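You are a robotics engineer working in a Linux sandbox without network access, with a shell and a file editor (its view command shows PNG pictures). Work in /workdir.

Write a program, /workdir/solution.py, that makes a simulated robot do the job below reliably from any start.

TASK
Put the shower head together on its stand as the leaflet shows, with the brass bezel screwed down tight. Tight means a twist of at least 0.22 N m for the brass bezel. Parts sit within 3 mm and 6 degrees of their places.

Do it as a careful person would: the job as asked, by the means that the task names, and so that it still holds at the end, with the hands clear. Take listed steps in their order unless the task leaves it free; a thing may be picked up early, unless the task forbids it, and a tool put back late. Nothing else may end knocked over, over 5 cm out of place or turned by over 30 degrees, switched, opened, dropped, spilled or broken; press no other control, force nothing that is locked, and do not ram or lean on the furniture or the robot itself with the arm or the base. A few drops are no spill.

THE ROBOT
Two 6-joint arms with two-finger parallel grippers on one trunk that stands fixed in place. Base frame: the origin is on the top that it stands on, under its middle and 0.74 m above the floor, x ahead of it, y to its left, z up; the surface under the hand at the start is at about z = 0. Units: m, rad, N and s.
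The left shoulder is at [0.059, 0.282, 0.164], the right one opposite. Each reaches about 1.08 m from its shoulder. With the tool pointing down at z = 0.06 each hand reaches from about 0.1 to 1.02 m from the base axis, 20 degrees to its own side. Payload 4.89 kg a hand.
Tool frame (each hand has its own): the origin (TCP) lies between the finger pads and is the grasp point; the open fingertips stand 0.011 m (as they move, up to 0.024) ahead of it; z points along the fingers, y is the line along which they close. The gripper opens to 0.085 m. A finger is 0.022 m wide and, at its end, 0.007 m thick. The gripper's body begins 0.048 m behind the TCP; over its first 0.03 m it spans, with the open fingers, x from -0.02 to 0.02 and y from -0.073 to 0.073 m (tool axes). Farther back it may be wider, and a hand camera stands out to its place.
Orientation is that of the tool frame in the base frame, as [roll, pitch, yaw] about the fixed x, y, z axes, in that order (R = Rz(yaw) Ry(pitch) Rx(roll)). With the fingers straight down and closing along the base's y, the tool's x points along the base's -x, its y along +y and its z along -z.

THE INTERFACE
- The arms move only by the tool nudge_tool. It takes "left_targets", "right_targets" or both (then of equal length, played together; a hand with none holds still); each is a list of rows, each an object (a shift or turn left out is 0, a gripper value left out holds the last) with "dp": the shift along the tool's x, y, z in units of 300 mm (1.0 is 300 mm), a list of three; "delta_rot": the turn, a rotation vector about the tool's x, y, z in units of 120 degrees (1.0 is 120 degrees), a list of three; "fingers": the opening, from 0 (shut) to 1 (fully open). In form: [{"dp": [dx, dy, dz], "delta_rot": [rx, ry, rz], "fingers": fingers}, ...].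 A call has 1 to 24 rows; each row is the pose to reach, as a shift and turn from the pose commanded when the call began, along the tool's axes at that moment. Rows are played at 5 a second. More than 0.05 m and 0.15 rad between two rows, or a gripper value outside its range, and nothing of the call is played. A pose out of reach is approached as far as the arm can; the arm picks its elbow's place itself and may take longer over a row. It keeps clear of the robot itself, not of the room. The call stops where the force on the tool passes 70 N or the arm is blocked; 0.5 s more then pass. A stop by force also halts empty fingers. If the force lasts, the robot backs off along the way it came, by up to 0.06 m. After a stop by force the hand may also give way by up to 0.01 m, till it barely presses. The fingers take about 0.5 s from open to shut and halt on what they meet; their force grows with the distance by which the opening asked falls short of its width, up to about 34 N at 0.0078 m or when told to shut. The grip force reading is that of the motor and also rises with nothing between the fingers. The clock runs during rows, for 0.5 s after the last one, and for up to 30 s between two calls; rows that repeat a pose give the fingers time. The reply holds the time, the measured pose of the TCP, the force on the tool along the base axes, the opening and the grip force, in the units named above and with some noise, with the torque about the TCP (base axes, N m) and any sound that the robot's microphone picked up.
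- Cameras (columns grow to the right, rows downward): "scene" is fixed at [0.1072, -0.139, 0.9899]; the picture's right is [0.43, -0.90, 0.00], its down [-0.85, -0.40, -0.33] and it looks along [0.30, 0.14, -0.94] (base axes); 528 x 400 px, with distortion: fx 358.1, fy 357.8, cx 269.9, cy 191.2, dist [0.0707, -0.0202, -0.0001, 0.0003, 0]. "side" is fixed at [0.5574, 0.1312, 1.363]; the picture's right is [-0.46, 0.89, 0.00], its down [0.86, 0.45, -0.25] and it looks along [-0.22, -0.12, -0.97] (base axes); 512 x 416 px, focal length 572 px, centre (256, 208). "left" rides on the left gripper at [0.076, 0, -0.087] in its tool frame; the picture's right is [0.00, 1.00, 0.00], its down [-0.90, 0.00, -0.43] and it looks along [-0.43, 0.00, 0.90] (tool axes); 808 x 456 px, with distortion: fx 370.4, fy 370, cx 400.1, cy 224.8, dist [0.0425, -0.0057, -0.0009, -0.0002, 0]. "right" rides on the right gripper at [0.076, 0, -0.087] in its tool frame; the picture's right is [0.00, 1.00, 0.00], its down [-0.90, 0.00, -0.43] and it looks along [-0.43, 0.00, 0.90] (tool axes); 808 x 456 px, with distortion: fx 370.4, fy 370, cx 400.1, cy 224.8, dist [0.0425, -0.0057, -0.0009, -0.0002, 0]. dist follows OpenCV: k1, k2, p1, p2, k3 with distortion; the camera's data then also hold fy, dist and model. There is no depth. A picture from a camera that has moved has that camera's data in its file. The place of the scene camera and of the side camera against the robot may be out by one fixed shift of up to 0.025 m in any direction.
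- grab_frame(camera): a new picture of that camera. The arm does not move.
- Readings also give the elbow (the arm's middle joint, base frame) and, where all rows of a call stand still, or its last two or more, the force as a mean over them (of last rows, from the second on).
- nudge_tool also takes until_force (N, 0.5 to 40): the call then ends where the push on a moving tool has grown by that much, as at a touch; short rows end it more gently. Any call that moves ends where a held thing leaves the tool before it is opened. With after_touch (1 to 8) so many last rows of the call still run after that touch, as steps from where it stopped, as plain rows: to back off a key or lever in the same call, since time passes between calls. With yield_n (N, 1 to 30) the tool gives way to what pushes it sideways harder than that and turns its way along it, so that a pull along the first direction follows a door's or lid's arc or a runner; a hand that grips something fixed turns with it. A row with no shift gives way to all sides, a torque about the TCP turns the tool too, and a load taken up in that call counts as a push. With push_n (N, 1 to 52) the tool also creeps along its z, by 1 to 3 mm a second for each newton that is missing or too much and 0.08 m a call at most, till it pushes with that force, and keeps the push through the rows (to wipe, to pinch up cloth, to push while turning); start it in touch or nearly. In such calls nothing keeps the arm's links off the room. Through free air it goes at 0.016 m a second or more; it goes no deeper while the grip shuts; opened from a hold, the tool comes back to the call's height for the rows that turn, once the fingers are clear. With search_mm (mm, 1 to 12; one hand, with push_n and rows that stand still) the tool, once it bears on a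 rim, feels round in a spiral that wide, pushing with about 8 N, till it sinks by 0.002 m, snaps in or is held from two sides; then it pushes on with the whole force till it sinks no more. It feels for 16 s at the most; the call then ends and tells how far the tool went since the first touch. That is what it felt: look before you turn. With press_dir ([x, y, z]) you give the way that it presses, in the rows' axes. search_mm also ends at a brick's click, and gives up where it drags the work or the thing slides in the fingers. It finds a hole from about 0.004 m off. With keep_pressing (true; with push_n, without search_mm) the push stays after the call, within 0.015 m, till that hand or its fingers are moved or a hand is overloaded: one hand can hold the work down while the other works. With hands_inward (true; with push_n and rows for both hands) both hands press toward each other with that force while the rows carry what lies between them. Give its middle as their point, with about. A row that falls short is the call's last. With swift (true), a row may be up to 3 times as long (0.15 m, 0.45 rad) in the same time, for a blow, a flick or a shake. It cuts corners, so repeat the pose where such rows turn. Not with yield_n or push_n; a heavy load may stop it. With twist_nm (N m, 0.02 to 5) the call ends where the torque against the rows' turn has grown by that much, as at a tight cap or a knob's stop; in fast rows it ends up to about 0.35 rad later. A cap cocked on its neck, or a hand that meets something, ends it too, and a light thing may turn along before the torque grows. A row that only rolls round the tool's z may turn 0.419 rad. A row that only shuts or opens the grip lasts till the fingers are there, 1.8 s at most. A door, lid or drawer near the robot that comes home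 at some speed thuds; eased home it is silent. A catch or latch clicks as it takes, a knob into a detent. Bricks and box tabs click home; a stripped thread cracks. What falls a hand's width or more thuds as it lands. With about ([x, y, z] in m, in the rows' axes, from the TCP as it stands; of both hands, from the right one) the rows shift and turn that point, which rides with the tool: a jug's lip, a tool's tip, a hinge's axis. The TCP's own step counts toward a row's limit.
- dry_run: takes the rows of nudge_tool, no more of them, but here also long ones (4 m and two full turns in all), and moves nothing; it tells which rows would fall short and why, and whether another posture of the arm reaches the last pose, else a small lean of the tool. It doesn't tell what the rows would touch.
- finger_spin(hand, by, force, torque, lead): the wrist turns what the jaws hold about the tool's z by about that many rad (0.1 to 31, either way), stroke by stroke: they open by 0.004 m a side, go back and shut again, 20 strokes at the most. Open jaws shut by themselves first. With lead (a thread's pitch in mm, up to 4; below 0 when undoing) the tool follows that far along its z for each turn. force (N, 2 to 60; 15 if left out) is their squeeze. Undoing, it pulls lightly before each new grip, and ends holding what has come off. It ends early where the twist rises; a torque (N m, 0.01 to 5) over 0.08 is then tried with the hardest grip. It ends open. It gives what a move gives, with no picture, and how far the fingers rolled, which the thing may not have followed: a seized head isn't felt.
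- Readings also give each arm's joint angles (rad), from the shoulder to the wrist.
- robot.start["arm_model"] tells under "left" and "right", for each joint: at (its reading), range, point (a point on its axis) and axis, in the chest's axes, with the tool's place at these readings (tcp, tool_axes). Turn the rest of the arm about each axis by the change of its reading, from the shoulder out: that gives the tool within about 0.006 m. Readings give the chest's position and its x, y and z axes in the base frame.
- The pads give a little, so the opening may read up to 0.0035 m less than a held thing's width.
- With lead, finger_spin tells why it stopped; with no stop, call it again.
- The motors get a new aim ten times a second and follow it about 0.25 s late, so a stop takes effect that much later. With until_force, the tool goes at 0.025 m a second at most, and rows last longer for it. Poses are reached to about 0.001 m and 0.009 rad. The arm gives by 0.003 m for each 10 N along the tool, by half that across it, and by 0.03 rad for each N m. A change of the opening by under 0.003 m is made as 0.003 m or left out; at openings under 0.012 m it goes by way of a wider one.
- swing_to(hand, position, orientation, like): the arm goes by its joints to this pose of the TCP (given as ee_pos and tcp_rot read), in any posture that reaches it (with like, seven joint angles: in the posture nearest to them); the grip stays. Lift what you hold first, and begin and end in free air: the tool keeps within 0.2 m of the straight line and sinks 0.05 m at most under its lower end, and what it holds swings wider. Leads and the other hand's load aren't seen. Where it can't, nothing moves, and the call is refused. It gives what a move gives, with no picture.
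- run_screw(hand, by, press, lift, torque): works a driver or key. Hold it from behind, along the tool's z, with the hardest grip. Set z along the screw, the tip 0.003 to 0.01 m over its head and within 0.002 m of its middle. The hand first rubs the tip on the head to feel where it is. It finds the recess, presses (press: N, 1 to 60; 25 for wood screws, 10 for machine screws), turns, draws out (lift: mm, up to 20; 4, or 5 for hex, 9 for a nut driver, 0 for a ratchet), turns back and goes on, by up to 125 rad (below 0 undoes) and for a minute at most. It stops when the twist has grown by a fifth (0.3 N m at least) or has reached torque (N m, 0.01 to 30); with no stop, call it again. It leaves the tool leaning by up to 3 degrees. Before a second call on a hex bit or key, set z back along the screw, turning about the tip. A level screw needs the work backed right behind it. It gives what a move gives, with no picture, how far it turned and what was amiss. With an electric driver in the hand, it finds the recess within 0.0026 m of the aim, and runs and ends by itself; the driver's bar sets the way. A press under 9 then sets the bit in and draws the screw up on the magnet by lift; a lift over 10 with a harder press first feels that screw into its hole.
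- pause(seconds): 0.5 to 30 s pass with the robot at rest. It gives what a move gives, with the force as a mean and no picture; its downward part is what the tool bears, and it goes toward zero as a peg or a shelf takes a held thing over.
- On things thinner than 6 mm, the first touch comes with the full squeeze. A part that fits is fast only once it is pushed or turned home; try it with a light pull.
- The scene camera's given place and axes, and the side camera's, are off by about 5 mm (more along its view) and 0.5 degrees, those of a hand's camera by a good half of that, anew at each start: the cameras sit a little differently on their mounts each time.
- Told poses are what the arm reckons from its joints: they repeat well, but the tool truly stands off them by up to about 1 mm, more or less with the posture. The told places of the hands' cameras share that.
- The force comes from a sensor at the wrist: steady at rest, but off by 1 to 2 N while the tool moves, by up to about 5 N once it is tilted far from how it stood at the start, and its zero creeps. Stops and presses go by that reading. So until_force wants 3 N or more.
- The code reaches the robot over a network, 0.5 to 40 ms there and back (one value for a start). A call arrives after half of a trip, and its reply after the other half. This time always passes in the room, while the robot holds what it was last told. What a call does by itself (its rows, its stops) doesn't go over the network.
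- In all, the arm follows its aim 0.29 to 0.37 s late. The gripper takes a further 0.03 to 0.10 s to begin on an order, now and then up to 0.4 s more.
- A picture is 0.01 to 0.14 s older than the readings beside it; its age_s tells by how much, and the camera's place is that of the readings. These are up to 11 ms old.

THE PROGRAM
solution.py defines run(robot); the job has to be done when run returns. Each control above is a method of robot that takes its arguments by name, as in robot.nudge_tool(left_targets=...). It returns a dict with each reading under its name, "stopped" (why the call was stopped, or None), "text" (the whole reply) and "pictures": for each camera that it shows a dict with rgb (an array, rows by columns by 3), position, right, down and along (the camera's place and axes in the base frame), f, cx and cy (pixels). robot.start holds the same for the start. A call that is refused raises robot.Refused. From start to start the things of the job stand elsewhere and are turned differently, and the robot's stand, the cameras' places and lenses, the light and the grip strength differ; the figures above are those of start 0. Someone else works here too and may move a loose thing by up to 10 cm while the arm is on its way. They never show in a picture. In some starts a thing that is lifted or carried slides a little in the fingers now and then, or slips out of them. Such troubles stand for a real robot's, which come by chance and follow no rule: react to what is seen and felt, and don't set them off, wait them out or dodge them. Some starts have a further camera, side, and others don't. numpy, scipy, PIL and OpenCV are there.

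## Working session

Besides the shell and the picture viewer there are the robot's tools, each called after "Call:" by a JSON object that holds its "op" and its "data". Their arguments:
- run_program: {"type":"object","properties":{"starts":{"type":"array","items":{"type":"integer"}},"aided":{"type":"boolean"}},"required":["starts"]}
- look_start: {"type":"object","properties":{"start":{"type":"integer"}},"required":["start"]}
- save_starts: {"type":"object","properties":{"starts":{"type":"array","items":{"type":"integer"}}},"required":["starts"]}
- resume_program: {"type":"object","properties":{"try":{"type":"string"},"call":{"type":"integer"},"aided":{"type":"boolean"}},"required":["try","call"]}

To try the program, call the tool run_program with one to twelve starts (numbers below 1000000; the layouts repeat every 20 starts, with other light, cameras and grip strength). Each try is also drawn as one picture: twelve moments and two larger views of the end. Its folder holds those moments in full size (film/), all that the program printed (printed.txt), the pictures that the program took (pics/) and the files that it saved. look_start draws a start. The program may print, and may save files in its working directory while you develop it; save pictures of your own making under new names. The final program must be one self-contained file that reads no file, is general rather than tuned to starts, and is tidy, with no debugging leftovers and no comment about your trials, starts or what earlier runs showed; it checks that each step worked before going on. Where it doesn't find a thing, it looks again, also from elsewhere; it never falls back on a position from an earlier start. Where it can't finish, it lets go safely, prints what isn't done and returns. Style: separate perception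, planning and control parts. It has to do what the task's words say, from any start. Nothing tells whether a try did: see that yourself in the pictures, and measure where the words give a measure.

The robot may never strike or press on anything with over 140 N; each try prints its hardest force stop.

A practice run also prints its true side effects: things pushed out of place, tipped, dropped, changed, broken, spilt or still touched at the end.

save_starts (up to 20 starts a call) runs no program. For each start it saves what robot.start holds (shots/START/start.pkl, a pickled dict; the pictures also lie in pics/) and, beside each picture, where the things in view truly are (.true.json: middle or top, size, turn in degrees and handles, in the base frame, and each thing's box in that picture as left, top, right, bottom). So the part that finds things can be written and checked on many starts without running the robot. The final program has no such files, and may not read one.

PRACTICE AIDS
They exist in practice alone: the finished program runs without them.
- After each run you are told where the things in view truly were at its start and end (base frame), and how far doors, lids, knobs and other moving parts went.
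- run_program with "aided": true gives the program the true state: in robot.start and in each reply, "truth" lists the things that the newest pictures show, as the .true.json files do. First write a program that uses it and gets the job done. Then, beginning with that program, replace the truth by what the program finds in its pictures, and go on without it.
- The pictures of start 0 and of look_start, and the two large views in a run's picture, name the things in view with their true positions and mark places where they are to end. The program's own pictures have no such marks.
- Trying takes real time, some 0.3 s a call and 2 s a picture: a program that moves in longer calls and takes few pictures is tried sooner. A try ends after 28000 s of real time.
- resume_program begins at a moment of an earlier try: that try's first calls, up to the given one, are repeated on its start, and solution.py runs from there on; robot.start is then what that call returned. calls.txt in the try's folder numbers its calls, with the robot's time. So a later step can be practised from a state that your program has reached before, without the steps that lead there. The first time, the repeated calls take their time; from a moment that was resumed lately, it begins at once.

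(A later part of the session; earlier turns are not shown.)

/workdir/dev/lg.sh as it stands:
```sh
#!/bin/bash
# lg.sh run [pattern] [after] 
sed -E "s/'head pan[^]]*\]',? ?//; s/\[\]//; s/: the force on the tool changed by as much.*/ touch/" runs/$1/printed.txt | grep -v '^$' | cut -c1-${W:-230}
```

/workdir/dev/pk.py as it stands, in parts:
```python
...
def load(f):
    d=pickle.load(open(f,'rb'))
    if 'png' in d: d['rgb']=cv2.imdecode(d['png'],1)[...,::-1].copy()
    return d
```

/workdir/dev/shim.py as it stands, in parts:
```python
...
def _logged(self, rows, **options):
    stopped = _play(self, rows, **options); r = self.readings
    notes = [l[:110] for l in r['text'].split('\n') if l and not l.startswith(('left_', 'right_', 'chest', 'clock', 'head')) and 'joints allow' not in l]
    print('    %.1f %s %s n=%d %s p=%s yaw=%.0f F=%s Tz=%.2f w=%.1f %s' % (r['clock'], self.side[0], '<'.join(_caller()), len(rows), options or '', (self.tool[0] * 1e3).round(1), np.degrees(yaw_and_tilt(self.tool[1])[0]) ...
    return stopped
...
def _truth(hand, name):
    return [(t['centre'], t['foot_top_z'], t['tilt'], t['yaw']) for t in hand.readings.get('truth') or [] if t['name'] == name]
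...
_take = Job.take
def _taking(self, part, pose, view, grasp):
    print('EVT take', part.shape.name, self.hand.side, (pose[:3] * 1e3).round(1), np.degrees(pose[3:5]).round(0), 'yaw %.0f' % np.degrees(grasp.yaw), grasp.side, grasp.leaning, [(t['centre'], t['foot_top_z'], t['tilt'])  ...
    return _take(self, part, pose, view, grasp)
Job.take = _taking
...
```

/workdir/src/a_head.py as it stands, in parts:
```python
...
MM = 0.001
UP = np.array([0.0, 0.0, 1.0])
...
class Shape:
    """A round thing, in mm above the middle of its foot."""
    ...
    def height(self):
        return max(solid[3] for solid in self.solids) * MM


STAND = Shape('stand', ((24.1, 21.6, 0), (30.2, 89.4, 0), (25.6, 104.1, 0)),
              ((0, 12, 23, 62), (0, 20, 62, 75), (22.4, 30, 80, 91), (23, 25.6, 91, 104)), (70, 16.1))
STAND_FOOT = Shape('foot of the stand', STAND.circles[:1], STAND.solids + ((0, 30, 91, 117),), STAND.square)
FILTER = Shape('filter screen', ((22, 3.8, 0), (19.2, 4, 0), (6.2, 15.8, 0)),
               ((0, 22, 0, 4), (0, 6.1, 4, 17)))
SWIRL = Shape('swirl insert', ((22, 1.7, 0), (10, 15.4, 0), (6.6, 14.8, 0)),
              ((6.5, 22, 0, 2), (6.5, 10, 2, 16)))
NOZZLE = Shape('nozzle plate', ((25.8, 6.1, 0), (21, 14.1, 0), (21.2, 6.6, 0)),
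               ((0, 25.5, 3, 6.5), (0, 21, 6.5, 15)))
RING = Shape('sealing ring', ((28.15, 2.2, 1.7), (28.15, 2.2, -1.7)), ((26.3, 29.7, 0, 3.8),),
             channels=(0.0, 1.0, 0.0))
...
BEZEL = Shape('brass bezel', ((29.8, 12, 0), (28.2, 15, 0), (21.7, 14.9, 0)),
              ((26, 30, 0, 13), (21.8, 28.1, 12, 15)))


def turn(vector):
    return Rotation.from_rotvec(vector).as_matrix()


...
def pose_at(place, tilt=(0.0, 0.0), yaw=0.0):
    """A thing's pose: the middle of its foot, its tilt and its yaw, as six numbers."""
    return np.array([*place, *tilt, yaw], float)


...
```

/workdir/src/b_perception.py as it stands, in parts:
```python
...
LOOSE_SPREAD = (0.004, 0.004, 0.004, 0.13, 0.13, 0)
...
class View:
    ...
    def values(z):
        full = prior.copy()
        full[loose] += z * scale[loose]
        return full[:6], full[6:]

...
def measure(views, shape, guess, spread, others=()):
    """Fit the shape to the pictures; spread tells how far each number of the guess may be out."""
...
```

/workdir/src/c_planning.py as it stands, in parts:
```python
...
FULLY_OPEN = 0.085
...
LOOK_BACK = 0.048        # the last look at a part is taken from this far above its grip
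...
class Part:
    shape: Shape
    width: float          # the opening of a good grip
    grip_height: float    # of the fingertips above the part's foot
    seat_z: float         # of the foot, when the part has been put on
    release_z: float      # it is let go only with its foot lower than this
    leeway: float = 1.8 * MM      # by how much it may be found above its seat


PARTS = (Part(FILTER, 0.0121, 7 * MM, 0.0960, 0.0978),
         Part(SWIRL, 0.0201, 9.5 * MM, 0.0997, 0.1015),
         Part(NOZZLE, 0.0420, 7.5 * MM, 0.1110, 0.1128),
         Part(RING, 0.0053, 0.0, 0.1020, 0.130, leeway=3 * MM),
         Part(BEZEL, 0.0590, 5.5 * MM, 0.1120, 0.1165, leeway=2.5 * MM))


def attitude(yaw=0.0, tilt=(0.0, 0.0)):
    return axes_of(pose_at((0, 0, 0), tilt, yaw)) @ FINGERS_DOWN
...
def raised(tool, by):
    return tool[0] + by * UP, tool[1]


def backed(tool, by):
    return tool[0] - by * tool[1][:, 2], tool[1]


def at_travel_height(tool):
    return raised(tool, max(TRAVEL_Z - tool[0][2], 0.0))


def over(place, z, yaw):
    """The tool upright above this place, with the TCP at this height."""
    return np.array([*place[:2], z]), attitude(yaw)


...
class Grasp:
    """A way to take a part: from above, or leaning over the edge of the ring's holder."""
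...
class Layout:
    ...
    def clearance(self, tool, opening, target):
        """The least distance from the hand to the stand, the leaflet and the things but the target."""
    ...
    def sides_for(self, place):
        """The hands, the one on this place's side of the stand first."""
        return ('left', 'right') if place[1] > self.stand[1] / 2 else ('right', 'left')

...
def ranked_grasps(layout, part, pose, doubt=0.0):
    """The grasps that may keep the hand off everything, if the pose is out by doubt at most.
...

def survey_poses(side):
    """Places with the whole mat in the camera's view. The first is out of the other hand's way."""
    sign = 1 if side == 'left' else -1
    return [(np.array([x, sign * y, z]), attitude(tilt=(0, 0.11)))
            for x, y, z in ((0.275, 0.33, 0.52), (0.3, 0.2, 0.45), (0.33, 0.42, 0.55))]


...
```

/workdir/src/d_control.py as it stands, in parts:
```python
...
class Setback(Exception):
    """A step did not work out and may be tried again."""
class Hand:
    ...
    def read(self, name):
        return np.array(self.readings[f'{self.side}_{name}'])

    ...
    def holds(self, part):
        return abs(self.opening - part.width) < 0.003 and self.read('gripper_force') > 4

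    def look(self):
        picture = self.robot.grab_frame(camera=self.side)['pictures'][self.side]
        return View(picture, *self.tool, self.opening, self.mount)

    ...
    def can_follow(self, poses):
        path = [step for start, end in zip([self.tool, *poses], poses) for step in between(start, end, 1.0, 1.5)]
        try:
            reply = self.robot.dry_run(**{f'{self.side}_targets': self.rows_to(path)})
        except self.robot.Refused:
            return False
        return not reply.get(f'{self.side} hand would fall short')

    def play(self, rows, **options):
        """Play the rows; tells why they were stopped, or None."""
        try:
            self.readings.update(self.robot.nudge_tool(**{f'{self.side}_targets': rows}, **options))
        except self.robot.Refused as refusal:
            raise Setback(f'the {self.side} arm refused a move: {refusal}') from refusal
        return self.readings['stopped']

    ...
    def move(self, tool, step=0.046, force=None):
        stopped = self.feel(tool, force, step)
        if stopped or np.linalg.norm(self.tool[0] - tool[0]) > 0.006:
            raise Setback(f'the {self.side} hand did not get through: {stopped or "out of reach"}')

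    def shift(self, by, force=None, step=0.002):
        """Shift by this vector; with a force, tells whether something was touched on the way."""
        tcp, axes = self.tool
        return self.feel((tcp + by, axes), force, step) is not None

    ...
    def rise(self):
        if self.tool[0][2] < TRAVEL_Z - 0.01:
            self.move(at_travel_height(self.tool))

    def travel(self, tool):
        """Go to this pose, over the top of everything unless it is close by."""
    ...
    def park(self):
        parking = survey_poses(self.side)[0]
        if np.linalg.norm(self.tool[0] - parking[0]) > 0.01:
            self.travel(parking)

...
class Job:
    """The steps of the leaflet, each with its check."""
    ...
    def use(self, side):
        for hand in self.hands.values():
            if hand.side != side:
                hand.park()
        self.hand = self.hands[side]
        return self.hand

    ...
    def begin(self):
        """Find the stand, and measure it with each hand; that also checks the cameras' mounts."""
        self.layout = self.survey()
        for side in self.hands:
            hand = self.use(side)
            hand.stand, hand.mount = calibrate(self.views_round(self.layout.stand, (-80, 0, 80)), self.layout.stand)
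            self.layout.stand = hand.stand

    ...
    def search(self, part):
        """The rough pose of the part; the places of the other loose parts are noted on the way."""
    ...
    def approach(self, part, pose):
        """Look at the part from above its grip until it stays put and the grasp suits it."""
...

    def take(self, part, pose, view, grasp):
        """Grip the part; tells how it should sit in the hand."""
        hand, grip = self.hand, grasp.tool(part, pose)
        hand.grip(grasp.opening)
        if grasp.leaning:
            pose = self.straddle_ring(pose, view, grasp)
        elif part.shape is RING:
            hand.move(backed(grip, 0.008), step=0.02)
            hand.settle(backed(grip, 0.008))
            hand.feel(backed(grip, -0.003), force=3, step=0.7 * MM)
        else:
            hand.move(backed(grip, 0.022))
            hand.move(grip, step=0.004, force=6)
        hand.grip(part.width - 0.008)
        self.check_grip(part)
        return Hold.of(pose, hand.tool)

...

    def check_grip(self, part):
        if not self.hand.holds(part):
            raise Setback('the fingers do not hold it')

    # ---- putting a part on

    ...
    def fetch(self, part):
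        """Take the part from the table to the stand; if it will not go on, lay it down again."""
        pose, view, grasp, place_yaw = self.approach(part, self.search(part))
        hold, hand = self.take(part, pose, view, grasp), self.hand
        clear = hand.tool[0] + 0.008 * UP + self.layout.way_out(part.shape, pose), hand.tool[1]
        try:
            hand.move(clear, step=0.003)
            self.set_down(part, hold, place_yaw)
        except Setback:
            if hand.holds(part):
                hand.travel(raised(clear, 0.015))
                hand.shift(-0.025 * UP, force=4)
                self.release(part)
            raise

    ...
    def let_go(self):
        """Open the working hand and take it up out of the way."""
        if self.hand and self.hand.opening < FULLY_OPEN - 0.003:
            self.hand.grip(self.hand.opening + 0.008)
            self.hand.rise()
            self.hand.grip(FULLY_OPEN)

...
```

```bash
cd /workdir; cp -r src /tmp/src_048; python3 - <<'E'
def sub(f,a,b):
    s=open(f).read(); assert s.count(a)==1,(f,a,s.count(a)); open(f,'w').write(s.replace(a,b))
A='src/a_head.py'; P='src/b_perception.py'; C='src/c_planning.py'; D='src/d_control.py'
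sub(A,'''        return max(solid[3] for solid in self.solids) * MM

''','''        return max(solid[3] for solid in self.solids) * MM

    def upside_down(self, *circles):
        """The same thing turned over, with the edges that it shows then."""
        top = self.height / MM
        return Shape(self.name, circles, tuple((inner, outer, top - b, top - a) for inner, outer, a, b in self.solids))

''')
sub(A,'''              ((26, 30, 0, 13), (21.8, 28.1, 12, 15)))
''','''              ((26, 30, 0, 13), (21.8, 28.1, 12, 15)))
UNDERSIDE = {FILTER: FILTER.upside_down((22, 17, 0), (22, 13, 0)),
             SWIRL: SWIRL.upside_down((22, 16, 0), (6.6, 16, 0)),
             NOZZLE: NOZZLE.upside_down((25.6, 12, 0), (22, 15, 0), (11, 15, 0)),
             BEZEL: BEZEL.upside_down((30, 15, 0), (27.6, 15, 0), (21.8, 3, 0))}
''')
sub(C,'''    seat_z: float         # of the foot, when the part has been put on
    release_z: float      # it is let go only with its foot lower than this
''','''    seat_z: float = 0.0           # of the foot, when the part has been put on
    release_z: float = 0.0        # it is let go only with its foot lower than this
''')
sub(C,'''0.1165, leeway=2.5 * MM))
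''','''0.1165, leeway=2.5 * MM))
OVERTURNED = {shape: Part(UNDERSIDE[shape], width, grip_height) for shape, width, grip_height in (
    (FILTER, 0.044, 11 * MM), (SWIRL, 0.044, 10 * MM), (NOZZLE, 0.051, 6 * MM), (BEZEL, 0.059, 5.5 * MM))}
''')
sub(C,'''def survey_poses(side):''','''def handover_poses(stand, side, shape):
    """A part on its side in the air, as the giving hand on this side and as the other hand see it."""
    sign = 1 if side == 'left' else -1
    middle = np.array([stand[0], stand[1] - np.copysign(0.12, stand[1]), 0.3])
    half = np.array([0, sign * shape.height / 2, 0])
    return pose_at(middle - half, (-sign * np.pi / 2, 0)), pose_at(middle + half, (sign * np.pi / 2, 0))


def survey_poses(side):''')
sub(D,'''    def look(self):''','''    def check_grip(self, part):
        if not self.holds(part):
            raise Setback('the fingers do not hold it')

    def look(self):''')
sub(D,'''    def check_grip(self, part):
        if not self.hand.holds(part):
            raise Setback('the fingers do not hold it')

''','''    def turn_over(self, part, hold, turned):
        """Pass the part to the other hand, which takes it by its other face; tells how it sits there."""
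        giver, idle = sorted(self.hands.values(), key=lambda hand: hand is not self.hand)
        offer, pose = handover_poses(giver.stand, giver.side, part.shape)
        giver.travel(hold.tool(offer, 0.0))
        giver.check_grip(part)
        grasp = Grasp(np.pi / 2, turned.width + 0.012)
        try:
            for distance in (0.12, LOOK_BACK):
                idle.move(backed(grasp.tool(turned, pose), distance))
            view = idle.look()
            seen = measure([view], turned.shape, pose, LOOSE_SPREAD)
            hold = self.take(idle, turned, seen.pose if seen.quality > 0.5 else pose, view, grasp)
            self.hand, idle = idle, giver
        finally:
            idle.grip(FULLY_OPEN)
            idle.move(backed(idle.tool, 0.1))
            idle.park()
        self.hand.move(over(self.hand.tool[0], 0.25, 0.0))
        return hold

''')
sub(D,'''    def take(self, part, pose, view, grasp):
        """Grip the part; tells how it should sit in the hand."""
        hand, grip = self.hand, grasp.tool(part, pose)
''','''    def take(self, hand, part, pose, view, grasp):
        """Grip the part; tells how it should sit in the hand."""
        grip = grasp.tool(part, pose)
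''')
sub(D,"hold, hand = self.take(part, pose, view, grasp), self.hand","hold, hand = self.take(self.hand, part, pose, view, grasp), self.hand")
s=open(D).read().replace("self.check_grip(","hand.check_grip("); open(D,'w').write(s)
S='dev/shim.py'
sub(S,"def _taking(self, part, pose, view, grasp):","def _taking(self, hand, part, pose, view, grasp):")
sub(S,"part.shape.name, self.hand.side, (pose","part.shape.name, hand.side, (pose")
sub(S,"return _take(self, part, pose, view, grasp)","return _take(self, hand, part, pose, view, grasp)")
E
cat > dev/x10.py <<'E'

def _spill(job, part, rng):
    pose, view, grasp, _ = job.approach(part, job.search(part))
    hold = job.take(job.hand, part, pose, view, grasp); under = OVERTURNED[part.shape]
    job.hand.shift(0.01 * UP)
    hold = job.turn_over(part, hold, under); H = job.hand
    print('EVT handed', part.shape.name, H.side, H.opening, H.holds(under), _truth(H, part.shape.name))
    for _ in range(50):
        a, r = rng.uniform(0, 2 * np.pi), rng.choice([0.055, 0.075, 0.09, 0.12, 0.15])
        place = H.stand[:3] + r * np.array([np.cos(a), np.sin(a), 0]); place[2] = rng.uniform(0.045, 0.09)
        tool = hold.tool(pose_at(place, rng.normal(0, 0.2, 2)), a if abs(a) < 1.6 else a - np.pi if a < 4.7 else a - 2 * np.pi)
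        others = [np.array(t['centre']) for t in _LAST['truth'] if t['name'] != part.shape.name and t['centre'][2] < 0.05 and 'board' not in t['name']]
        if job.layout.clearance(tool, 0.075, (part.shape,)) > 0.004 and all(np.linalg.norm((o - place)[:2]) > 0.07 for o in others) and H.can_follow([at_travel_height(tool), tool]): break
    H.travel(tool); H.grip(under.width + 0.008); H.play([{}] * 3); H.rise(); H.grip(FULLY_OPEN); H.park(); H.look()
    t = [t for t in _LAST['truth'] if t['name'] == part.shape.name]
    print('EVT SPILT', part.shape.name, [(t['centre'], t['tilt']) for t in t])
    return t
def _run(robot):
    job = Job(robot); job.begin(); rng = np.random.default_rng(int(abs(job.layout.stand[0] * 1e7)) % 100000)
    for part in PARTS:
        if part.shape is RING: continue
        try: _spill(job, part, rng)
        except Setback as s: print('EVT FAIL', part.shape.name, s); job.let_go()
        job.left_to_do.remove(part)
    def far():
        for h in job.hands.values(): h.park()
        T = {}
        for h in job.hands.values():
            h.look(); T.update({t['name']: t for t in _LAST['truth']})
        return T
    def close(t):
        pose = pose_at(np.array(t['centre']) - 0.008 * UP); n = 0
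        for g in ranked_grasps(job.layout, PARTS[2], pose, 0.012):
            H = job.use(job.layout.sides_for(pose)[0]); tool = raised(g.tool(PARTS[2], pose), LOOK_BACK + 0.005)
            if H.can_follow([at_travel_height(H.tool), at_travel_height(tool), tool]):
                H.travel(tool); H.look(); return
    job.layout.loose = {}
    for name, t in far().items():
        if name in [p.shape.name for p in OVERTURNED.values()]:
            try: close(t)
            except Setback as s: print('EVT', s)
E
dev/build.sh shim x10
```

```text
1347 solution.py
```

Call:
{"op": "run_program", "data": {"starts": [120,123,129,130], "aided": true}}

```text
start 120: the program ran to its end; ended at 122 s after 77 calls; force stops 0; side effects: none; picture: runs/049_start120/film.png
truly, at the start (base frame, m): filter screen middle [0.386, 0.235, 0.019], turned 125.0 degrees; swirl insert middle [0.469, 0.013, 0.018], turned -111.0 degrees; nozzle plate middle [0.386, 0.151, 0.018], turned 136.0 degrees; sealing ring middle [0.315, -0.24, 0.021], turned -90.0 degrees; brass bezel middle [0.459, -0.13, 0.018], turned -89.0 degrees; shower head leaflet middle [0.657, -0.076, 0.133], turned -95.0 degrees
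truly, at the end (base frame, m): filter screen middle [0.313, 0.13, 0.02], turned -140.0 degrees; swirl insert middle [0.342, 0.108, 0.018], turned 118.0 degrees; nozzle plate middle [0.386, 0.151, 0.018], turned 136.0 degrees; sealing ring middle [0.315, -0.24, 0.021], turned -90.0 degrees; brass bezel middle [0.459, -0.13, 0.018], turned -89.0 degrees; shower head shell middle [0.335, -0.035, 0.062], turned -90.0 degrees; shower head board middle [0.37, -0.035, 0.011], turned -90.0 degrees; shower head leaflet middle [0.657, -0.076, 0.133], turned -95.0 degrees

start 123: the program ran to its end; ended at 197 s after 130 calls; force stops 0; side effects: none; picture: runs/049_start123/film.png
truly, at the start (base frame, m): filter screen middle [0.177, 0.182, 0.019], turned 45.0 degrees; swirl insert middle [0.436, -0.001, 0.018], turned 161.0 degrees; nozzle plate middle [0.395, 0.173, 0.018], turned -61.0 degrees; sealing ring middle [0.265, -0.19, 0.021], turned -90.0 degrees; brass bezel middle [0.372, -0.132, 0.018], turned 155.0 degrees; shower head leaflet middle [0.621, -0.026, 0.133], turned -89.0 degrees; shower head board middle [0.32, 0.015, 0.011], turned -90.0 degrees; shower head shell middle [0.285, 0.015, 0.062], turned -90.0 degrees
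truly, at the end (base frame, m): filter screen middle [0.284, -0.233, 0.025], turned 51.0 degrees; swirl insert middle [0.405, 0.073, 0.018], turned 158.0 degrees; nozzle plate middle [0.321, -0.155, 0.018], turned 61.0 degrees; sealing ring middle [0.265, -0.19, 0.021], turned -91.0 degrees; brass bezel middle [0.267, -0.024, 0.039], turned -156.0 degrees; shower head shell middle [0.285, 0.015, 0.062], turned -90.0 degrees; shower head board middle [0.32, 0.015, 0.011], turned -90.0 degrees; shower head leaflet middle [0.621, -0.026, 0.133], turned -89.0 degrees

start 129: the program ran to its end; ended at 179 s after 144 calls; force stops 0; side effects: none; picture: runs/049_start129/film.png
truly, at the start (base frame, m): filter screen middle [0.242, 0.027, 0.019], turned -16.0 degrees; swirl insert middle [0.452, -0.047, 0.018], turned 53.0 degrees; nozzle plate middle [0.471, -0.243, 0.018], turned -137.0 degrees; sealing ring middle [0.315, -0.29, 0.021], turned -90.0 degrees; brass bezel middle [0.35, -0.21, 0.018], turned 179.0 degrees; shower head leaflet middle [0.661, -0.005, 0.133], turned -87.0 degrees; shower head shell middle [0.335, -0.085, 0.062], turned -90.0 degrees; shower head board middle [0.37, -0.085, 0.011], turned -90.0 degrees
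truly, at the end (base frame, m): filter screen middle [0.34, 0.121, 0.019], turned 89.0 degrees; swirl insert middle [0.462, -0.063, 0.018], turned -32.0 degrees; nozzle plate middle [0.304, -0.051, 0.036], turned 145.0 degrees; sealing ring middle [0.315, -0.29, 0.021], turned -90.0 degrees; brass bezel middle [0.355, 0.084, 0.02], turned -81.0 degrees; shower head shell middle [0.335, -0.085, 0.062], turned -90.0 degrees; shower head board middle [0.37, -0.085, 0.011], turned -90.0 degrees; shower head leaflet middle [0.661, -0.005, 0.133], turned -87.0 degrees

start 130: the program ran to its end; ended at 177 s after 114 calls; force stops 0; side effects: none; picture: runs/049_start130/film.png
truly, at the start (base frame, m): filter screen middle [0.259, 0.234, 0.019], turned 100.0 degrees; swirl insert middle [0.392, -0.136, 0.018], turned -96.0 degrees; nozzle plate middle [0.405, 0.208, 0.018], turned -64.0 degrees; sealing ring middle [0.265, -0.14, 0.021], turned -90.0 degrees; brass bezel middle [0.448, 0.021, 0.018], turned -14.0 degrees; shower head leaflet middle [0.604, 0.082, 0.133], turned -90.0 degrees; shower head board middle [0.32, 0.065, 0.011], turned -90.0 degrees; shower head shell middle [0.285, 0.065, 0.062], turned -90.0 degrees
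truly, at the end (base frame, m): filter screen middle [0.435, -0.284, 0.009], turned 12.0 degrees; swirl insert middle [0.424, -0.062, 0.018], turned -93.0 degrees; nozzle plate middle [0.355, -0.315, 0.008], turned -8.0 degrees; sealing ring middle [0.265, -0.14, 0.021], turned -90.0 degrees; brass bezel middle [0.337, -0.035, 0.018], turned -57.0 degrees; shower head shell middle [0.285, 0.065, 0.062], turned -90.0 degrees; shower head board middle [0.32, 0.065, 0.011], turned -90.0 degrees; shower head leaflet middle [0.604, 0.082, 0.133], turned -90.0 degrees
```

```bash
cd /workdir; for r in runs/049_*; do echo == $r;  dev/lg.sh ${r#runs/} | grep -E "EVT (handed|SPILT|FAIL)|measure turn_over|Error|^  File" | cut -c1-190; done; dev/lg.sh 049_start123 | sed -n '/EVT take filter/,/EVT handed/p' | cut -c1-170
```

```text
== runs/049_start120
  measure turn_over filter screen q=0.75 [0.3339 0.0968 0.3   ] tilt [88.4  7.1] vs guess [-0.2  2.9  0. ] truth [([0.334, 0.087, 0.3], [0.269, 0.33], 90)]
EVT FAIL filter screen the right hand did not get through: out of reach
  measure turn_over swirl insert q=0.84 [0.3349 0.0962 0.3009] tilt [92.3  1.9] vs guess [0.8 2.9 0.9] truth [([0.334, 0.086, 0.3], [0.276, 0.324], 90)]
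EVT FAIL swirl insert the right hand did not get through: out of reach
EVT FAIL nozzle plate the right hand did not get through: out of reach
EVT FAIL brass bezel the right hand did not get through: out of reach
  File "solution.py", line 1303, in run
  File "solution.py", line 1344, in _run
  File "solution.py", line 1332, in far
  File "solution.py", line 838, in park
  File "solution.py", line 833, in travel
  File "solution.py", line 806, in move
== runs/049_start123
EVT FAIL filter screen the right hand did not get through: out of reach
EVT FAIL swirl insert the fingers do not hold it
  measure turn_over nozzle plate q=0.59 [ 0.2836 -0.0978  0.3014] tilt [89.8  1.5] vs guess [-2.9  0.   1.4] truth [([0.285, -0.105, 0.302], [0.267, 0.337], 90)]
EVT FAIL nozzle plate the right hand did not get through: out of reach
EVT FAIL brass bezel the left hand did not get through: out of reach
== runs/049_start129
EVT FAIL filter screen the right hand did not get through: out of reach
  measure turn_over swirl insert q=0.91 [0.3354 0.0242 0.3001] tilt [-88.1   0.5] vs guess [ 0.8 -4.   0.1] truth [([0.335, 0.035, 0.3], [0.276, 0.325], 90)]
EVT handed swirl insert left 0.0432 True [([0.335, 0.056, 0.229], [0.22, 0.238], 178, -172.0)]
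EVT SPILT swirl insert [([0.462, -0.063, 0.018], 0)]
EVT FAIL nozzle plate the left hand did not get through: out of reach
EVT FAIL brass bezel the left hand did not get through: out of reach
  File "solution.py", line 1303, in run
  File "solution.py", line 1344, in _run
  File "solution.py", line 1332, in far
  File "solution.py", line 838, in park
  File "solution.py", line 833, in travel
  File "solution.py", line 806, in move
== runs/049_start130
  measure turn_over filter screen q=0.76 [ 0.2855 -0.0421  0.3027] tilt [94.6  4.6] vs guess [0.8 5.1 2.7] truth [([0.286, -0.054, 0.301], [0.275, 0.326], 90)]
EVT FAIL filter screen the right hand did not get through: out of reach
EVT FAIL swirl insert the fingers do not hold it
  measure turn_over nozzle plate q=0.69 [ 0.2878 -0.0474  0.3007] tilt [90.5  0.4] vs guess [3.1 0.8 0.7] truth [([0.287, -0.056, 0.301], [0.266, 0.335], 90)]
EVT FAIL nozzle plate the right hand did not get through: out of reach
  measure turn_over brass bezel q=0.67 [ 0.2844 -0.0649  0.2991] tilt [-86.7  -0.1] vs guess [-0.5 -3.4 -0.9] truth [([0.285, -0.054, 0.299], [0.262, 0.335], 90)]
EVT FAIL brass bezel the left hand did not get through: out of reach
  File "solution.py", line 1303, in run
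  File "solution.py", line 1344, in _run
  File "solution.py", line 1332, in far
  File "solution.py", line 838, in park
  File "solution.py", line 833, in travel
  File "solution.py", line 806, in move
EVT take filter screen left [178.3 181.7   9.7] [0. 0.] yaw 0 0 False [([0.177, 0.182, 0.019], [0.01, 0.027], 0)]
    45.7 l grip<take<run n=1  p=[181.5 181.2  89.2] yaw=-0 F=[0.1 0.  0.5] Tz=0.01 w=24.4 
    46.6 l feel<move<take n=1  p=[178.2 180.9  63.8] yaw=0 F=[0.6 0.1 0.5] Tz=0.00 w=24.4 
    48.5 l feel<move<take n=6 {'until_force': 6} p=[178.3 182.2  40.5] yaw=-0 F=[ 0.  -0.1  0.4] Tz=0.00 w=24.4 
    50.3 l grip<take<run n=1  p=[178.7 181.9  40.7] yaw=-0 F=[ 0.3 -0.2  0.4] Tz=0.01 w=11.6 
    52.2 l feel<shift<run n=6  p=[178.5 181.8  50.4] yaw=-0 F=[ 0.1  0.1 -0.2] Tz=-0.01 w=11.6 
    53.5 l feel<move<rise n=3  p=[178.7 181.7 180.3] yaw=-0 F=[-0.1  0.2 -0.2] Tz=0.00 w=11.6 
    56.6 l feel<move<travel n=12  p=[287.8 -82.3 299. ] yaw=1 F=[-3.  -1.8  1.8] Tz=0.47 w=11.6 
    61.9 r feel<move<turn_over n=23  p=[ 285.9 -251.3  305.6] yaw=87 F=[ 1.3  0.3 -1.8] Tz=0.19 w=85.1 ['right hand out of reach, approached as far as the arm can: row 23
    63.0 r feel<move<turn_over n=2  p=[ 286.8 -189.4  300.2] yaw=89 F=[ 0.8 -0.1 -1.9] Tz=0.13 w=85.1 ['right hand out of reach, approached as far as the arm can: row 2 (
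    63.9 r grip<turn_over<run n=1  p=[ 286.9 -189.2  300.3] yaw=89 F=[ 1.  -0.3 -1.9] Tz=0.16 w=85.1 
    65.2 r feel<move<turn_over n=3  p=[ 288.  -288.7  304.3] yaw=87 F=[ 0.9  1.  -1.5] Tz=0.15 w=85.1 
    70.3 r feel<move<travel n=22  p=[ 270.6 -333.2  518.8] yaw=-0 F=[0.9 0.1 0.5] Tz=-0.01 w=85.1 
EVT FAIL filter screen the right hand did not get through: out of reach
    71.4 l grip<let_go<run n=1  p=[287.9 -82.5 299.1] yaw=1 F=[-3.  -1.9  1.7] Tz=0.46 w=19.1 ['heard: thud']
    72.7 l grip<let_go<run n=1  p=[287.9 -82.5 299.1] yaw=1 F=[-2.8 -1.6  1.7] Tz=0.45 w=85.1 
    76.3 l feel<move<travel n=12  p=[273.3 330.6 518.7] yaw=0 F=[ 0.1  0.  -0.8] Tz=-0.02 w=85.1 
  look v012_search left t=76 real=116
  look v013_search right t=70 real=117
EVT found swirl insert [442.   2.  10.] [([0.436, -0.001, 0.018], [0.01, 0.026], 0)]
    82.1 r feel<move<travel n=12  p=[439.7   2.3 179.3] yaw=0 F=[ 0.6  0.  -0.3] Tz=-0.01 w=85.1 
    83.2 r feel<move<travel n=2  p=[443.1   1.6  91.7] yaw=-0 F=[0.1 0.  0.9] Tz=-0.01 w=85.1 
  look v014_approach right t=83 real=127
  measure judged swirl insert q=0.78 [ 0.4356 -0.0018  0.0096] tilt [ 0.2 -0.1] vs guess [-6.4 -3.9 -0.4] truth [([0.436, -0.001, 0.018], [0.01, 0.026], 0)]
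    84.4 r feel<move<travel n=1  p=[435.6  -1.2  91.3] yaw=-0 F=[0.8 0.  0.3] Tz=0.01 w=85.1 
  look v015_approach right t=84 real=130
  measure judged swirl insert q=0.72 [ 0.4356 -0.0016  0.0097] tilt [ 0.  -0.3] vs guess [-0.   0.2  0.1] truth [([0.436, -0.001, 0.018], [0.01, 0.026], 0)]
EVT take swirl insert right [435.6  -1.6   9.7] [0. 0.] yaw 0 0 False [([0.436, -0.001, 0.018], [0.01, 0.026], 0)]
    86.1 r grip<take<run n=1  p=[435.6  -1.2  91.4] yaw=-0 F=[0.6 0.1 0.3] Tz=0.00 w=32.0 
    87.0 r feel<move<take n=1  p=[435.6  -1.5  65.7] yaw=-0 F=[ 0.2 -0.3  1.7] Tz=-0.01 w=32.0 
    88.9 r feel<move<take n=6 {'until_force': 6} p=[436.3  -1.9  43.4] yaw=-0 F=[0.7 0.2 0.7] Tz=0.01 w=32.0 
    90.0 r grip<take<run n=1  p=[435.8  -1.5  43.3] yaw=-0 F=[ 0.8 -0.1  0.6] Tz=0.02 w=11.9 
EVT FAIL swirl insert the fingers do not hold it
    91.1 r grip<let_go<run n=1  p=[435.5  -1.8  43.3] yaw=-0 F=[0.6 0.3 0.5] Tz=0.03 w=20.1 
    92.4 r feel<move<rise n=3  p=[435.6  -2.  180.1] yaw=-0 F=[ 0.8 -0.5  0.1] Tz=-0.01 w=20.1 
    93.7 r grip<let_go<run n=1  p=[435.6  -2.  180.1] yaw=-0 F=[ 0.6 -0.3 -0.1] Tz=-0.01 w=84.8 
    96.6 r feel<move<travel n=11  p=[ 277.4 -330.3  520.3] yaw=0 F=[ 0.3 -0.2 -0.2] Tz=0.00 w=84.8 
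  look v016_search left t=76 real=146
  look v017_search right t=97 real=147
EVT found nozzle plate [399. 174.  10.] [([0.395, 0.173, 0.018], [0.01, 0.025], 0)]
    101.2 l feel<move<travel n=9  p=[398.2 175.4 179.5] yaw=0 F=[ 0.2  0.2 -0.3] Tz=0.00 w=85.1 
    102.3 l feel<move<travel n=2  p=[399.2 173.9  87.4] yaw=-0 F=[ 0.4 -0.2  0.2] Tz=0.01 w=85.1 
  look v018_approach left t=102 real=156
  measure judged nozzle plate q=0.82 [0.3966 0.1727 0.0099] tilt [-0.1 -0.4] vs guess [-2.5 -1.3 -0.1] truth [([0.395, 0.173, 0.018], [0.01, 0.025], 0)]
EVT take nozzle plate left [396.6 172.7   9.9] [0. 0.] yaw 0 0 False [([0.395, 0.173, 0.018], [0.01, 0.025], 0)]
    103.8 l grip<take<run n=1  p=[399.6 174.   87.2] yaw=-0 F=[0.2 0.  0.5] Tz=0.01 w=54.5 
    104.7 l feel<move<take n=1  p=[396.8 173.   62.1] yaw=0 F=[0.3 0.3 0.4] Tz=0.00 w=54.5 
    106.6 l feel<move<take n=6 {'until_force': 6} p=[396.8 172.3  39.5] yaw=0 F=[0.2 0.2 0.6] Tz=0.01 w=54.5 
    108.4 l grip<take<run n=1  p=[396.8 172.3  39.6] yaw=0 F=[0.3 0.4 0.5] Tz=0.01 w=41.6 
    110.3 l feel<shift<run n=6  p=[396.7 172.3  49.5] yaw=0 F=[ 0.   0.  -0.7] Tz=-0.02 w=41.6 
    111.6 l feel<move<rise n=3  p=[396.1 172.6 180. ] yaw=0 F=[ 0.3 -0.1 -0.3] Tz=-0.02 w=41.6 
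    114.7 l feel<move<travel n=12  p=[287.6 -82.3 302. ] yaw=-0 F=[-2.4 -1.5  1.8] Tz=0.38 w=41.6 
    120.0 r feel<move<turn_over n=23  p=[ 284.2 -247.1  304.4] yaw=87 F=[ 1.3  0.6 -1.5] Tz=0.19 w=84.8 ['right hand out of reach, approached as far as the arm can: row 2
    121.3 r feel<move<turn_over n=2  p=[ 287.2 -172.1  300.5] yaw=88 F=[ 0.7 -0.2 -2.5] Tz=0.09 w=84.8 
  look v019_turn_over right t=121 real=186
  measure turn_over nozzle plate q=0.59 [ 0.2836 -0.0978  0.3014] tilt [89.8  1.5] vs guess [-2.9  0.   1.4] truth [([0.285, -0.105, 0.302], [0.267, 0.337], 90)]
EVT take nozzle plate right [283.6 -97.8 301.4] [90.  2.] yaw 90 0 False [([0.285, -0.105, 0.302], [0.267, 0.337], 90)]
    122.9 r grip<take<turn_over n=1  p=[ 287.6 -171.2  300.4] yaw=88 F=[ 0.4 -0.1 -2.2] Tz=0.05 w=62.7 
    123.8 r feel<move<take n=1  p=[ 287.6 -171.2  300.4] yaw=88 F=[ 0.7 -0.2 -2.1] Tz=0.09 w=62.7 ['right hand out of reach, approached as far as the arm can: row 1 (row 
    125.3 r grip<turn_over<run n=1  p=[ 287.6 -171.2  300.4] yaw=88 F=[ 0.5 -0.5 -2. ] Tz=0.05 w=84.8 
    126.6 r feel<move<turn_over n=3  p=[ 288.  -270.8  303.6] yaw=87 F=[ 1.1 -0.3 -1.6] Tz=0.18 w=84.8 
    131.8 r feel<move<travel n=22  p=[ 271.1 -332.6  519.2] yaw=-0 F=[0.2 0.2 0.7] Tz=-0.03 w=84.8 
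EVT FAIL nozzle plate the right hand did not get through: out of reach
    132.8 l grip<let_go<run n=1  p=[286.8 -82.5 301.8] yaw=-0 F=[-2.3 -1.5  1.5] Tz=0.36 w=50.5 ['heard: thud']
    133.9 l grip<let_go<run n=1  p=[286.8 -82.5 301.7] yaw=-0 F=[-2.2 -1.5  1.8] Tz=0.35 w=85.1 
    137.6 l feel<move<travel n=12  p=[275.3 329.3 520.9] yaw=-0 F=[ 0.3  0.1 -0.3] Tz=-0.02 w=85.1 
  look v020_search left t=138 real=211
  look v021_search right t=132 real=212
EVT found brass bezel [ 368. -130.   10.] [([0.372, -0.132, 0.018], [0.01, 0.025], 0)]
    141.5 r feel<move<travel n=9  p=[ 366.5 -129.9  180.2] yaw=0 F=[0.2 0.  0.6] Tz=-0.01 w=84.8 
    142.8 r feel<move<travel n=3  p=[ 367.9 -129.9   82.9] yaw=0 F=[0.1 0.6 1.6] Tz=0.01 w=84.8 
  look v022_approach right t=143 real=220
  measure judged brass bezel q=0.93 [ 0.3713 -0.1324  0.0098] tilt [-0.1  0. ] vs guess [ 3.4 -2.1 -0.2] truth [([0.372, -0.132, 0.018], [0.01, 0.025], 0)]
EVT take brass bezel right [ 371.3 -132.4    9.8] [0. 0.] yaw 0 0 False [([0.372, -0.132, 0.018], [0.01, 0.025], 0)]
    144.3 r grip<take<run n=1  p=[ 367.8 -129.9   82.8] yaw=-0 F=[-0.2  0.9  1.4] Tz=0.02 w=70.9 
    145.3 r feel<move<take n=1  p=[ 371.7 -132.8   56.4] yaw=0 F=[0.9 0.4 0.8] Tz=0.00 w=70.9 
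    147.2 r feel<move<take n=6 {'until_force': 6} p=[ 371.6 -132.5   35.2] yaw=-0 F=[ 0.1 -0.3  0.4] Tz=0.00 w=70.9 
    149.0 r grip<take<run n=1  p=[ 371.5 -132.7   35.3] yaw=-0 F=[ 0.8 -0.2  0.7] Tz=0.02 w=59.7 
    150.9 r feel<shift<run n=6  p=[ 371.1 -132.3   44.9] yaw=-0 F=[ 0.7 -0.3 -0.2] Tz=-0.02 w=59.7 
    152.2 r feel<move<rise n=3  p=[ 371.4 -132.5  179.4] yaw=-0 F=[ 0.1 -0.5 -0.9] Tz=-0.02 w=59.7 
    155.3 r feel<move<travel n=12  p=[ 285.5 -122.8  300.5] yaw=-0 F=[ 0.4  1.  -3.1] Tz=0.08 w=59.7 
    160.8 l feel<move<turn_over n=23  p=[284.5  43.7 306.5] yaw=87 F=[-2.6 -1.5  1.8] Tz=0.42 w=85.1 ["left hand out of reach, approached as far as the arm can: row 23 (r
    161.7 l grip<turn_over<run n=1  p=[284.6  43.7 306.4] yaw=87 F=[-2.5 -1.5  1.4] Tz=0.40 w=85.1 
    162.9 l feel<move<turn_over n=3  p=[284.8  46.1 306.3] yaw=87 F=[-2.8 -2.2  1.4] Tz=0.44 w=85.1 ["left hand out of reach, approached as far as the arm can: row 1 (row
EVT FAIL brass bezel the left hand did not get through: out of reach
    164.0 r grip<let_go<run n=1  p=[ 284.9 -122.6  300.3] yaw=-0 F=[ 0.3  0.7 -2.1] Tz=0.05 w=67.7 ['heard: thud']
    165.1 r grip<let_go<run n=1  p=[ 284.9 -122.6  300.3] yaw=-0 F=[ 0.3  0.8 -2.3] Tz=0.05 w=85.1 
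    170.2 l feel<move<travel n=22  p=[275.  330.4 520. ] yaw=-0 F=[ 1.  -0.2 -0.7] Tz=-0.01 w=85.1 
    173.3 r feel<move<travel n=12  p=[ 275.6 -329.7  520.9] yaw=-0 F=[-0.3  0.  -0.3] Tz=0.00 w=85.1 
  look v023_far left t=170 real=271
  look v024_far right t=173 real=272
    175.8 r feel<move<travel n=8  p=[ 281.5 -233.2  179.5] yaw=-0 F=[-0.1 -0.5  0.9] Tz=0.00 w=85.1 
    176.9 r feel<move<travel n=2  p=[ 284.7 -233.3   99.9] yaw=0 F=[ 0.1 -0.3  1.1] Tz=-0.01 w=85.1 
  look v025_close right t=177 real=277
    178.2 r feel<move<rise n=2  p=[ 284.9 -233.   179.8] yaw=0 F=[ 0.7 -0.5 -0.1] Tz=-0.02 w=85.1 
    180.6 r feel<move<travel n=8  p=[ 274.5 -329.4  519.8] yaw=-0 F=[-0.6 -0.7  0.5] Tz=-0.03 w=85.1 
    183.3 l feel<move<travel n=10  p=[404.5  74.4 179.3] yaw=-15 F=[0.2 0.2 0.5] Tz=-0.01 w=85.1 
    184.4 l feel<move<travel n=2  p=[405.2  72.6  93. ] yaw=-15 F=[0.4 0.  0.2] Tz=-0.01 w=85.1 
  look v026_close left t=184 real=285
    185.6 l feel<move<rise n=2  p=[405.   73.4 179.4] yaw=-15 F=[ 0.  -0.2 -0.1] Tz=-0.01 w=85.1 
    188.3 l feel<move<travel n=10  p=[274.1 328.4 520.5] yaw=-0 F=[ 0.6  0.4 -0.7] Tz=-0.01 w=85.1 
    190.8 r feel<move<travel n=9  p=[ 319.5 -155.3  180.2] yaw=-0 F=[ 0.  -0.1  0.7] Tz=-0.02 w=85.1 
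    191.9 r feel<move<travel n=2  p=[ 321.5 -155.    93.2] yaw=-0 F=[ 0.  -0.1  0.7] Tz=0.03 w=85.1 
  look v027_close right t=192 real=293
    193.1 r feel<move<rise n=2  p=[ 321.3 -155.8  179.3] yaw=-0 F=[ 0.1  0.1 -0.2] Tz=-0.03 w=85.1 
    195.4 r feel<move<travel n=8  p=[266.4 -23.8 180.6] yaw=60 F=[ 0.1 -0.4  0.1] Tz=-0.01 w=85.1 
    196.5 r feel<move<travel n=2  p=[266.8 -23.8 113.7] yaw=60 F=[ 0.  -0.7  1.2] Tz=0.00 w=85.1 
  look v028_close right t=196 real=299
```

```bash
cd /workdir; sed -i "s/notes = \[l\[:110\]/notes = [l[:260]/" dev/shim.py; grep -h -o "approached as far as the arm can.*" runs/049_*/printed.txt | sort | uniq -c | sort -rn | head -20;  dev/lg.sh 049_start120 | grep -E "turn_over|take" | head -24 | cut -c1-150
```

```text
      7 approached as far as the arm can: row 1 (row 1: joint 6 at its end (1 is at the shoul']
      4 approached as far as the arm can: row 23 (row 23: joint 6 at its end (1 is at the sho']
      3 approached as far as the arm can: row 2 (row 2: joint 6 at its end (1 is at the shoul']
      2 approached as far as the arm can: row 12 (row 12: the arm can't take that pose from th"]
      2 approached as far as the arm can: row 1 (row 1: the arm can't take that pose from this"]
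      1 approached as far as the arm can: row 23 (row 23: the arm can't take that pose from th"]
      1 approached as far as the arm can: row 18 (row 18: joint 4 at its end (1 is at the shou']
      1 approached as far as the arm can: row 14 (row 14: the arm can't take that pose from th"]
      1 approached as far as the arm can: row 1 (row 1: joint 4 at its end (1 is at the should']
EVT take filter screen left [385.4 234.9   9.1] [0. 0.] yaw 0 0 False [([0.386, 0.235, 0.019], [0.01, 0.027], 0)]
    46.7 l grip<take<run n=1  p=[387.2 236.4  89.3] yaw=-0 F=[ 0.2 -0.3  0.2] Tz=0.01 w=24.0 
    47.6 l feel<move<take n=1  p=[385.8 234.8  63. ] yaw=0 F=[ 0.  -0.6  1. ] Tz=0.00 w=24.0 
    49.4 l feel<move<take n=6 {'until_force': 6} p=[386.  235.1  40.3] yaw=0 F=[0.5 0.2 0.4] Tz=0.00 w=24.0 
    50.5 l grip<take<run n=1  p=[385.2 234.8  40.5] yaw=0 F=[0.  0.2 0.8] Tz=0.00 w=12.0 
    62.0 r feel<move<turn_over n=23  p=[334.8 -61.2 299. ] yaw=90 F=[ 4.4 -3.1  0.1] Tz=0.56 w=85.2 
    63.1 r feel<move<turn_over n=2  p=[333.5  11.8 299.5] yaw=90 F=[ 4.1 -3.9 -0.5] Tz=0.51 w=85.2 
  look v012_turn_over right t=63 real=95
  measure turn_over filter screen q=0.75 [0.3339 0.0968 0.3   ] tilt [88.4  7.1] vs guess [-0.2  2.9  0. ] truth [([0.334, 0.087, 0.3], [0.269, 0.33],
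EVT take filter screen right [333.9  96.8 300. ] [88.  7.] yaw 90 0 False [([0.334, 0.087, 0.3], [0.269, 0.33], 90)]
    64.4 r grip<take<turn_over n=1  p=[333.5  12.7 299.7] yaw=90 F=[ 3.7 -4.1 -0.6] Tz=0.47 w=56.0 
    65.3 r feel<move<take n=1  p=[338.8  42.5 300.6] yaw=90 F=[ 4.3 -2.9  0.2] Tz=0.53 w=56.0 
    66.2 r feel<move<take n=6 {'until_force': 6} p=[338.8  42.  300.1] yaw=90 F=[ 4.  -3.7  0. ] Tz=0.48 w=56.0 ['right hand out of reach, approached 
    67.2 r grip<turn_over<run n=1  p=[338.8  42.  300.1] yaw=90 F=[ 4.1 -3.6  0. ] Tz=0.48 w=85.2 
    68.5 r feel<move<turn_over n=3  p=[345.6 -57.8 300.7] yaw=89 F=[ 4.8 -2.6 -0.4] Tz=0.59 w=85.2 
EVT take swirl insert left [468.5  13.1   9.6] [0. 0.] yaw -15 0 False [([0.469, 0.013, 0.018], [0.01, 0.026], 0)]
    87.4 l grip<take<run n=1  p=[471.2  15.6  92.5] yaw=-15 F=[ 0.5 -0.4  0.9] Tz=0.01 w=32.4 
    88.3 l feel<move<take n=1  p=[467.7  13.3  65.3] yaw=-15 F=[-0.1 -0.4  0.4] Tz=-0.01 w=32.4 
    90.1 l feel<move<take n=6 {'until_force': 6} p=[469.1  12.6  43.3] yaw=-15 F=[ 0.2 -0.5  1.6] Tz=0.01 w=32.4 
    91.8 l grip<take<run n=1  p=[469.1  12.6  43.3] yaw=-15 F=[ 0.2 -0.6  1.6] Tz=0.01 w=20.0 
    103.7 r feel<move<turn_over n=23  p=[332.6 -58.3 300.8] yaw=90 F=[ 3.9 -3.7  0.8] Tz=0.49 w=85.2 
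    104.8 r feel<move<turn_over n=2  p=[333.6  12.9 300. ] yaw=90 F=[ 4.6 -4.6  0.4] Tz=0.60 w=85.2 
  look v016_turn_over right t=105 real=160
  measure turn_over swirl insert q=0.84 [0.3349 0.0962 0.3009] tilt [92.3  1.9] vs guess [0.8 2.9 0.9] truth [([0.334, 0.086, 0.3], [0.276, 0.324], 90
```

```bash
cd /workdir; python3 - <<'E'
import pickle,numpy as np
s=pickle.load(open('shots/0/start.pkl','rb'))
for side in('left','right'):
    m=s['arm_model'][side]; print(side,type(m), m if not isinstance(m,dict) else {k:v for k,v in m.items() if k!='joints'})
    if isinstance(m,dict):
        for j in m.get('joints',[]): print('  ',j)
E
```

```text
left <class 'dict'> {'at': [0.00367, 0.18658, 0.0, 1.46887, 1.65579, 1.57045, 0.00436], 'range': [[-2.96706, 2.96706], [-1.65806, 1.95477], [0.0, 0.0], [0.03491, 2.86234], [-1.15192, 4.76475], [-2.96706, 2.96706], [-3.05433, 3.05433]], 'point': [[0.06, 0.42, 0.0], [0.0595, 0.282, 0.0], [0.0595, 0.282, 0.0], [0.1388, 0.4127, 0.4177], [0.5294, 0.4113, 0.3845], [0.5289, 0.2843, 0.3845], [0.629, 0.2839, 0.2846]], 'axis': [[0.0, 0.0, -1.0], [0.0036, 1.0, 0.0], [0.0, 0.0, 0.0], [0.0036, 1.0, 0.0], [-0.0036, -1.0, 0.0], [1.0, -0.0036, 0.0004], [-0.0004, 0.0004, 1.0]], 'slides': [False, False, False, False, False, False, False], 'tcp': [0.629, 0.2839, 0.1425], 'tool_axes': [[-1.0, -0.0007, -0.0004], [-0.0007, 1.0, -0.0004], [0.0004, -0.0004, -1.0]]}
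right <class 'dict'> {'at': [0.02339, 0.19059, 0.0, 1.44217, 1.63241, 1.5708, 0.02339], 'range': [[-2.96706, 2.96706], [-1.65806, 1.95477], [0.0, 0.0], [0.03491, 2.86234], [-1.15192, 4.76475], [-2.96706, 2.96706], [-3.05433, 3.05433]], 'point': [[0.06, -0.42, 0.0], [0.0568, -0.282, 0.0], [0.0568, -0.282, 0.0], [0.1403, -0.4111, 0.4173], [0.5315, -0.402, 0.393], [0.5285, -0.275, 0.393], [0.6285, -0.2727, 0.293]], 'axis': [[0.0, 0.0, 1.0], [-0.0233, 0.9997, 0.0], [0.0, 0.0, 0.0], [-0.0233, 0.9997, 0.0], [0.0233, -0.9997, 0.0], [-0.9997, -0.0233, 0.0004], [-0.0004, 0.0, -1.0]], 'slides': [False, False, False, False, False, False, False], 'tcp': [0.6284, -0.2727, 0.1509], 'tool_axes': [[-1.0, 0.0001, 0.0004], [0.0001, 1.0, 0.0], [-0.0004, 0.0, -1.0]]}
```

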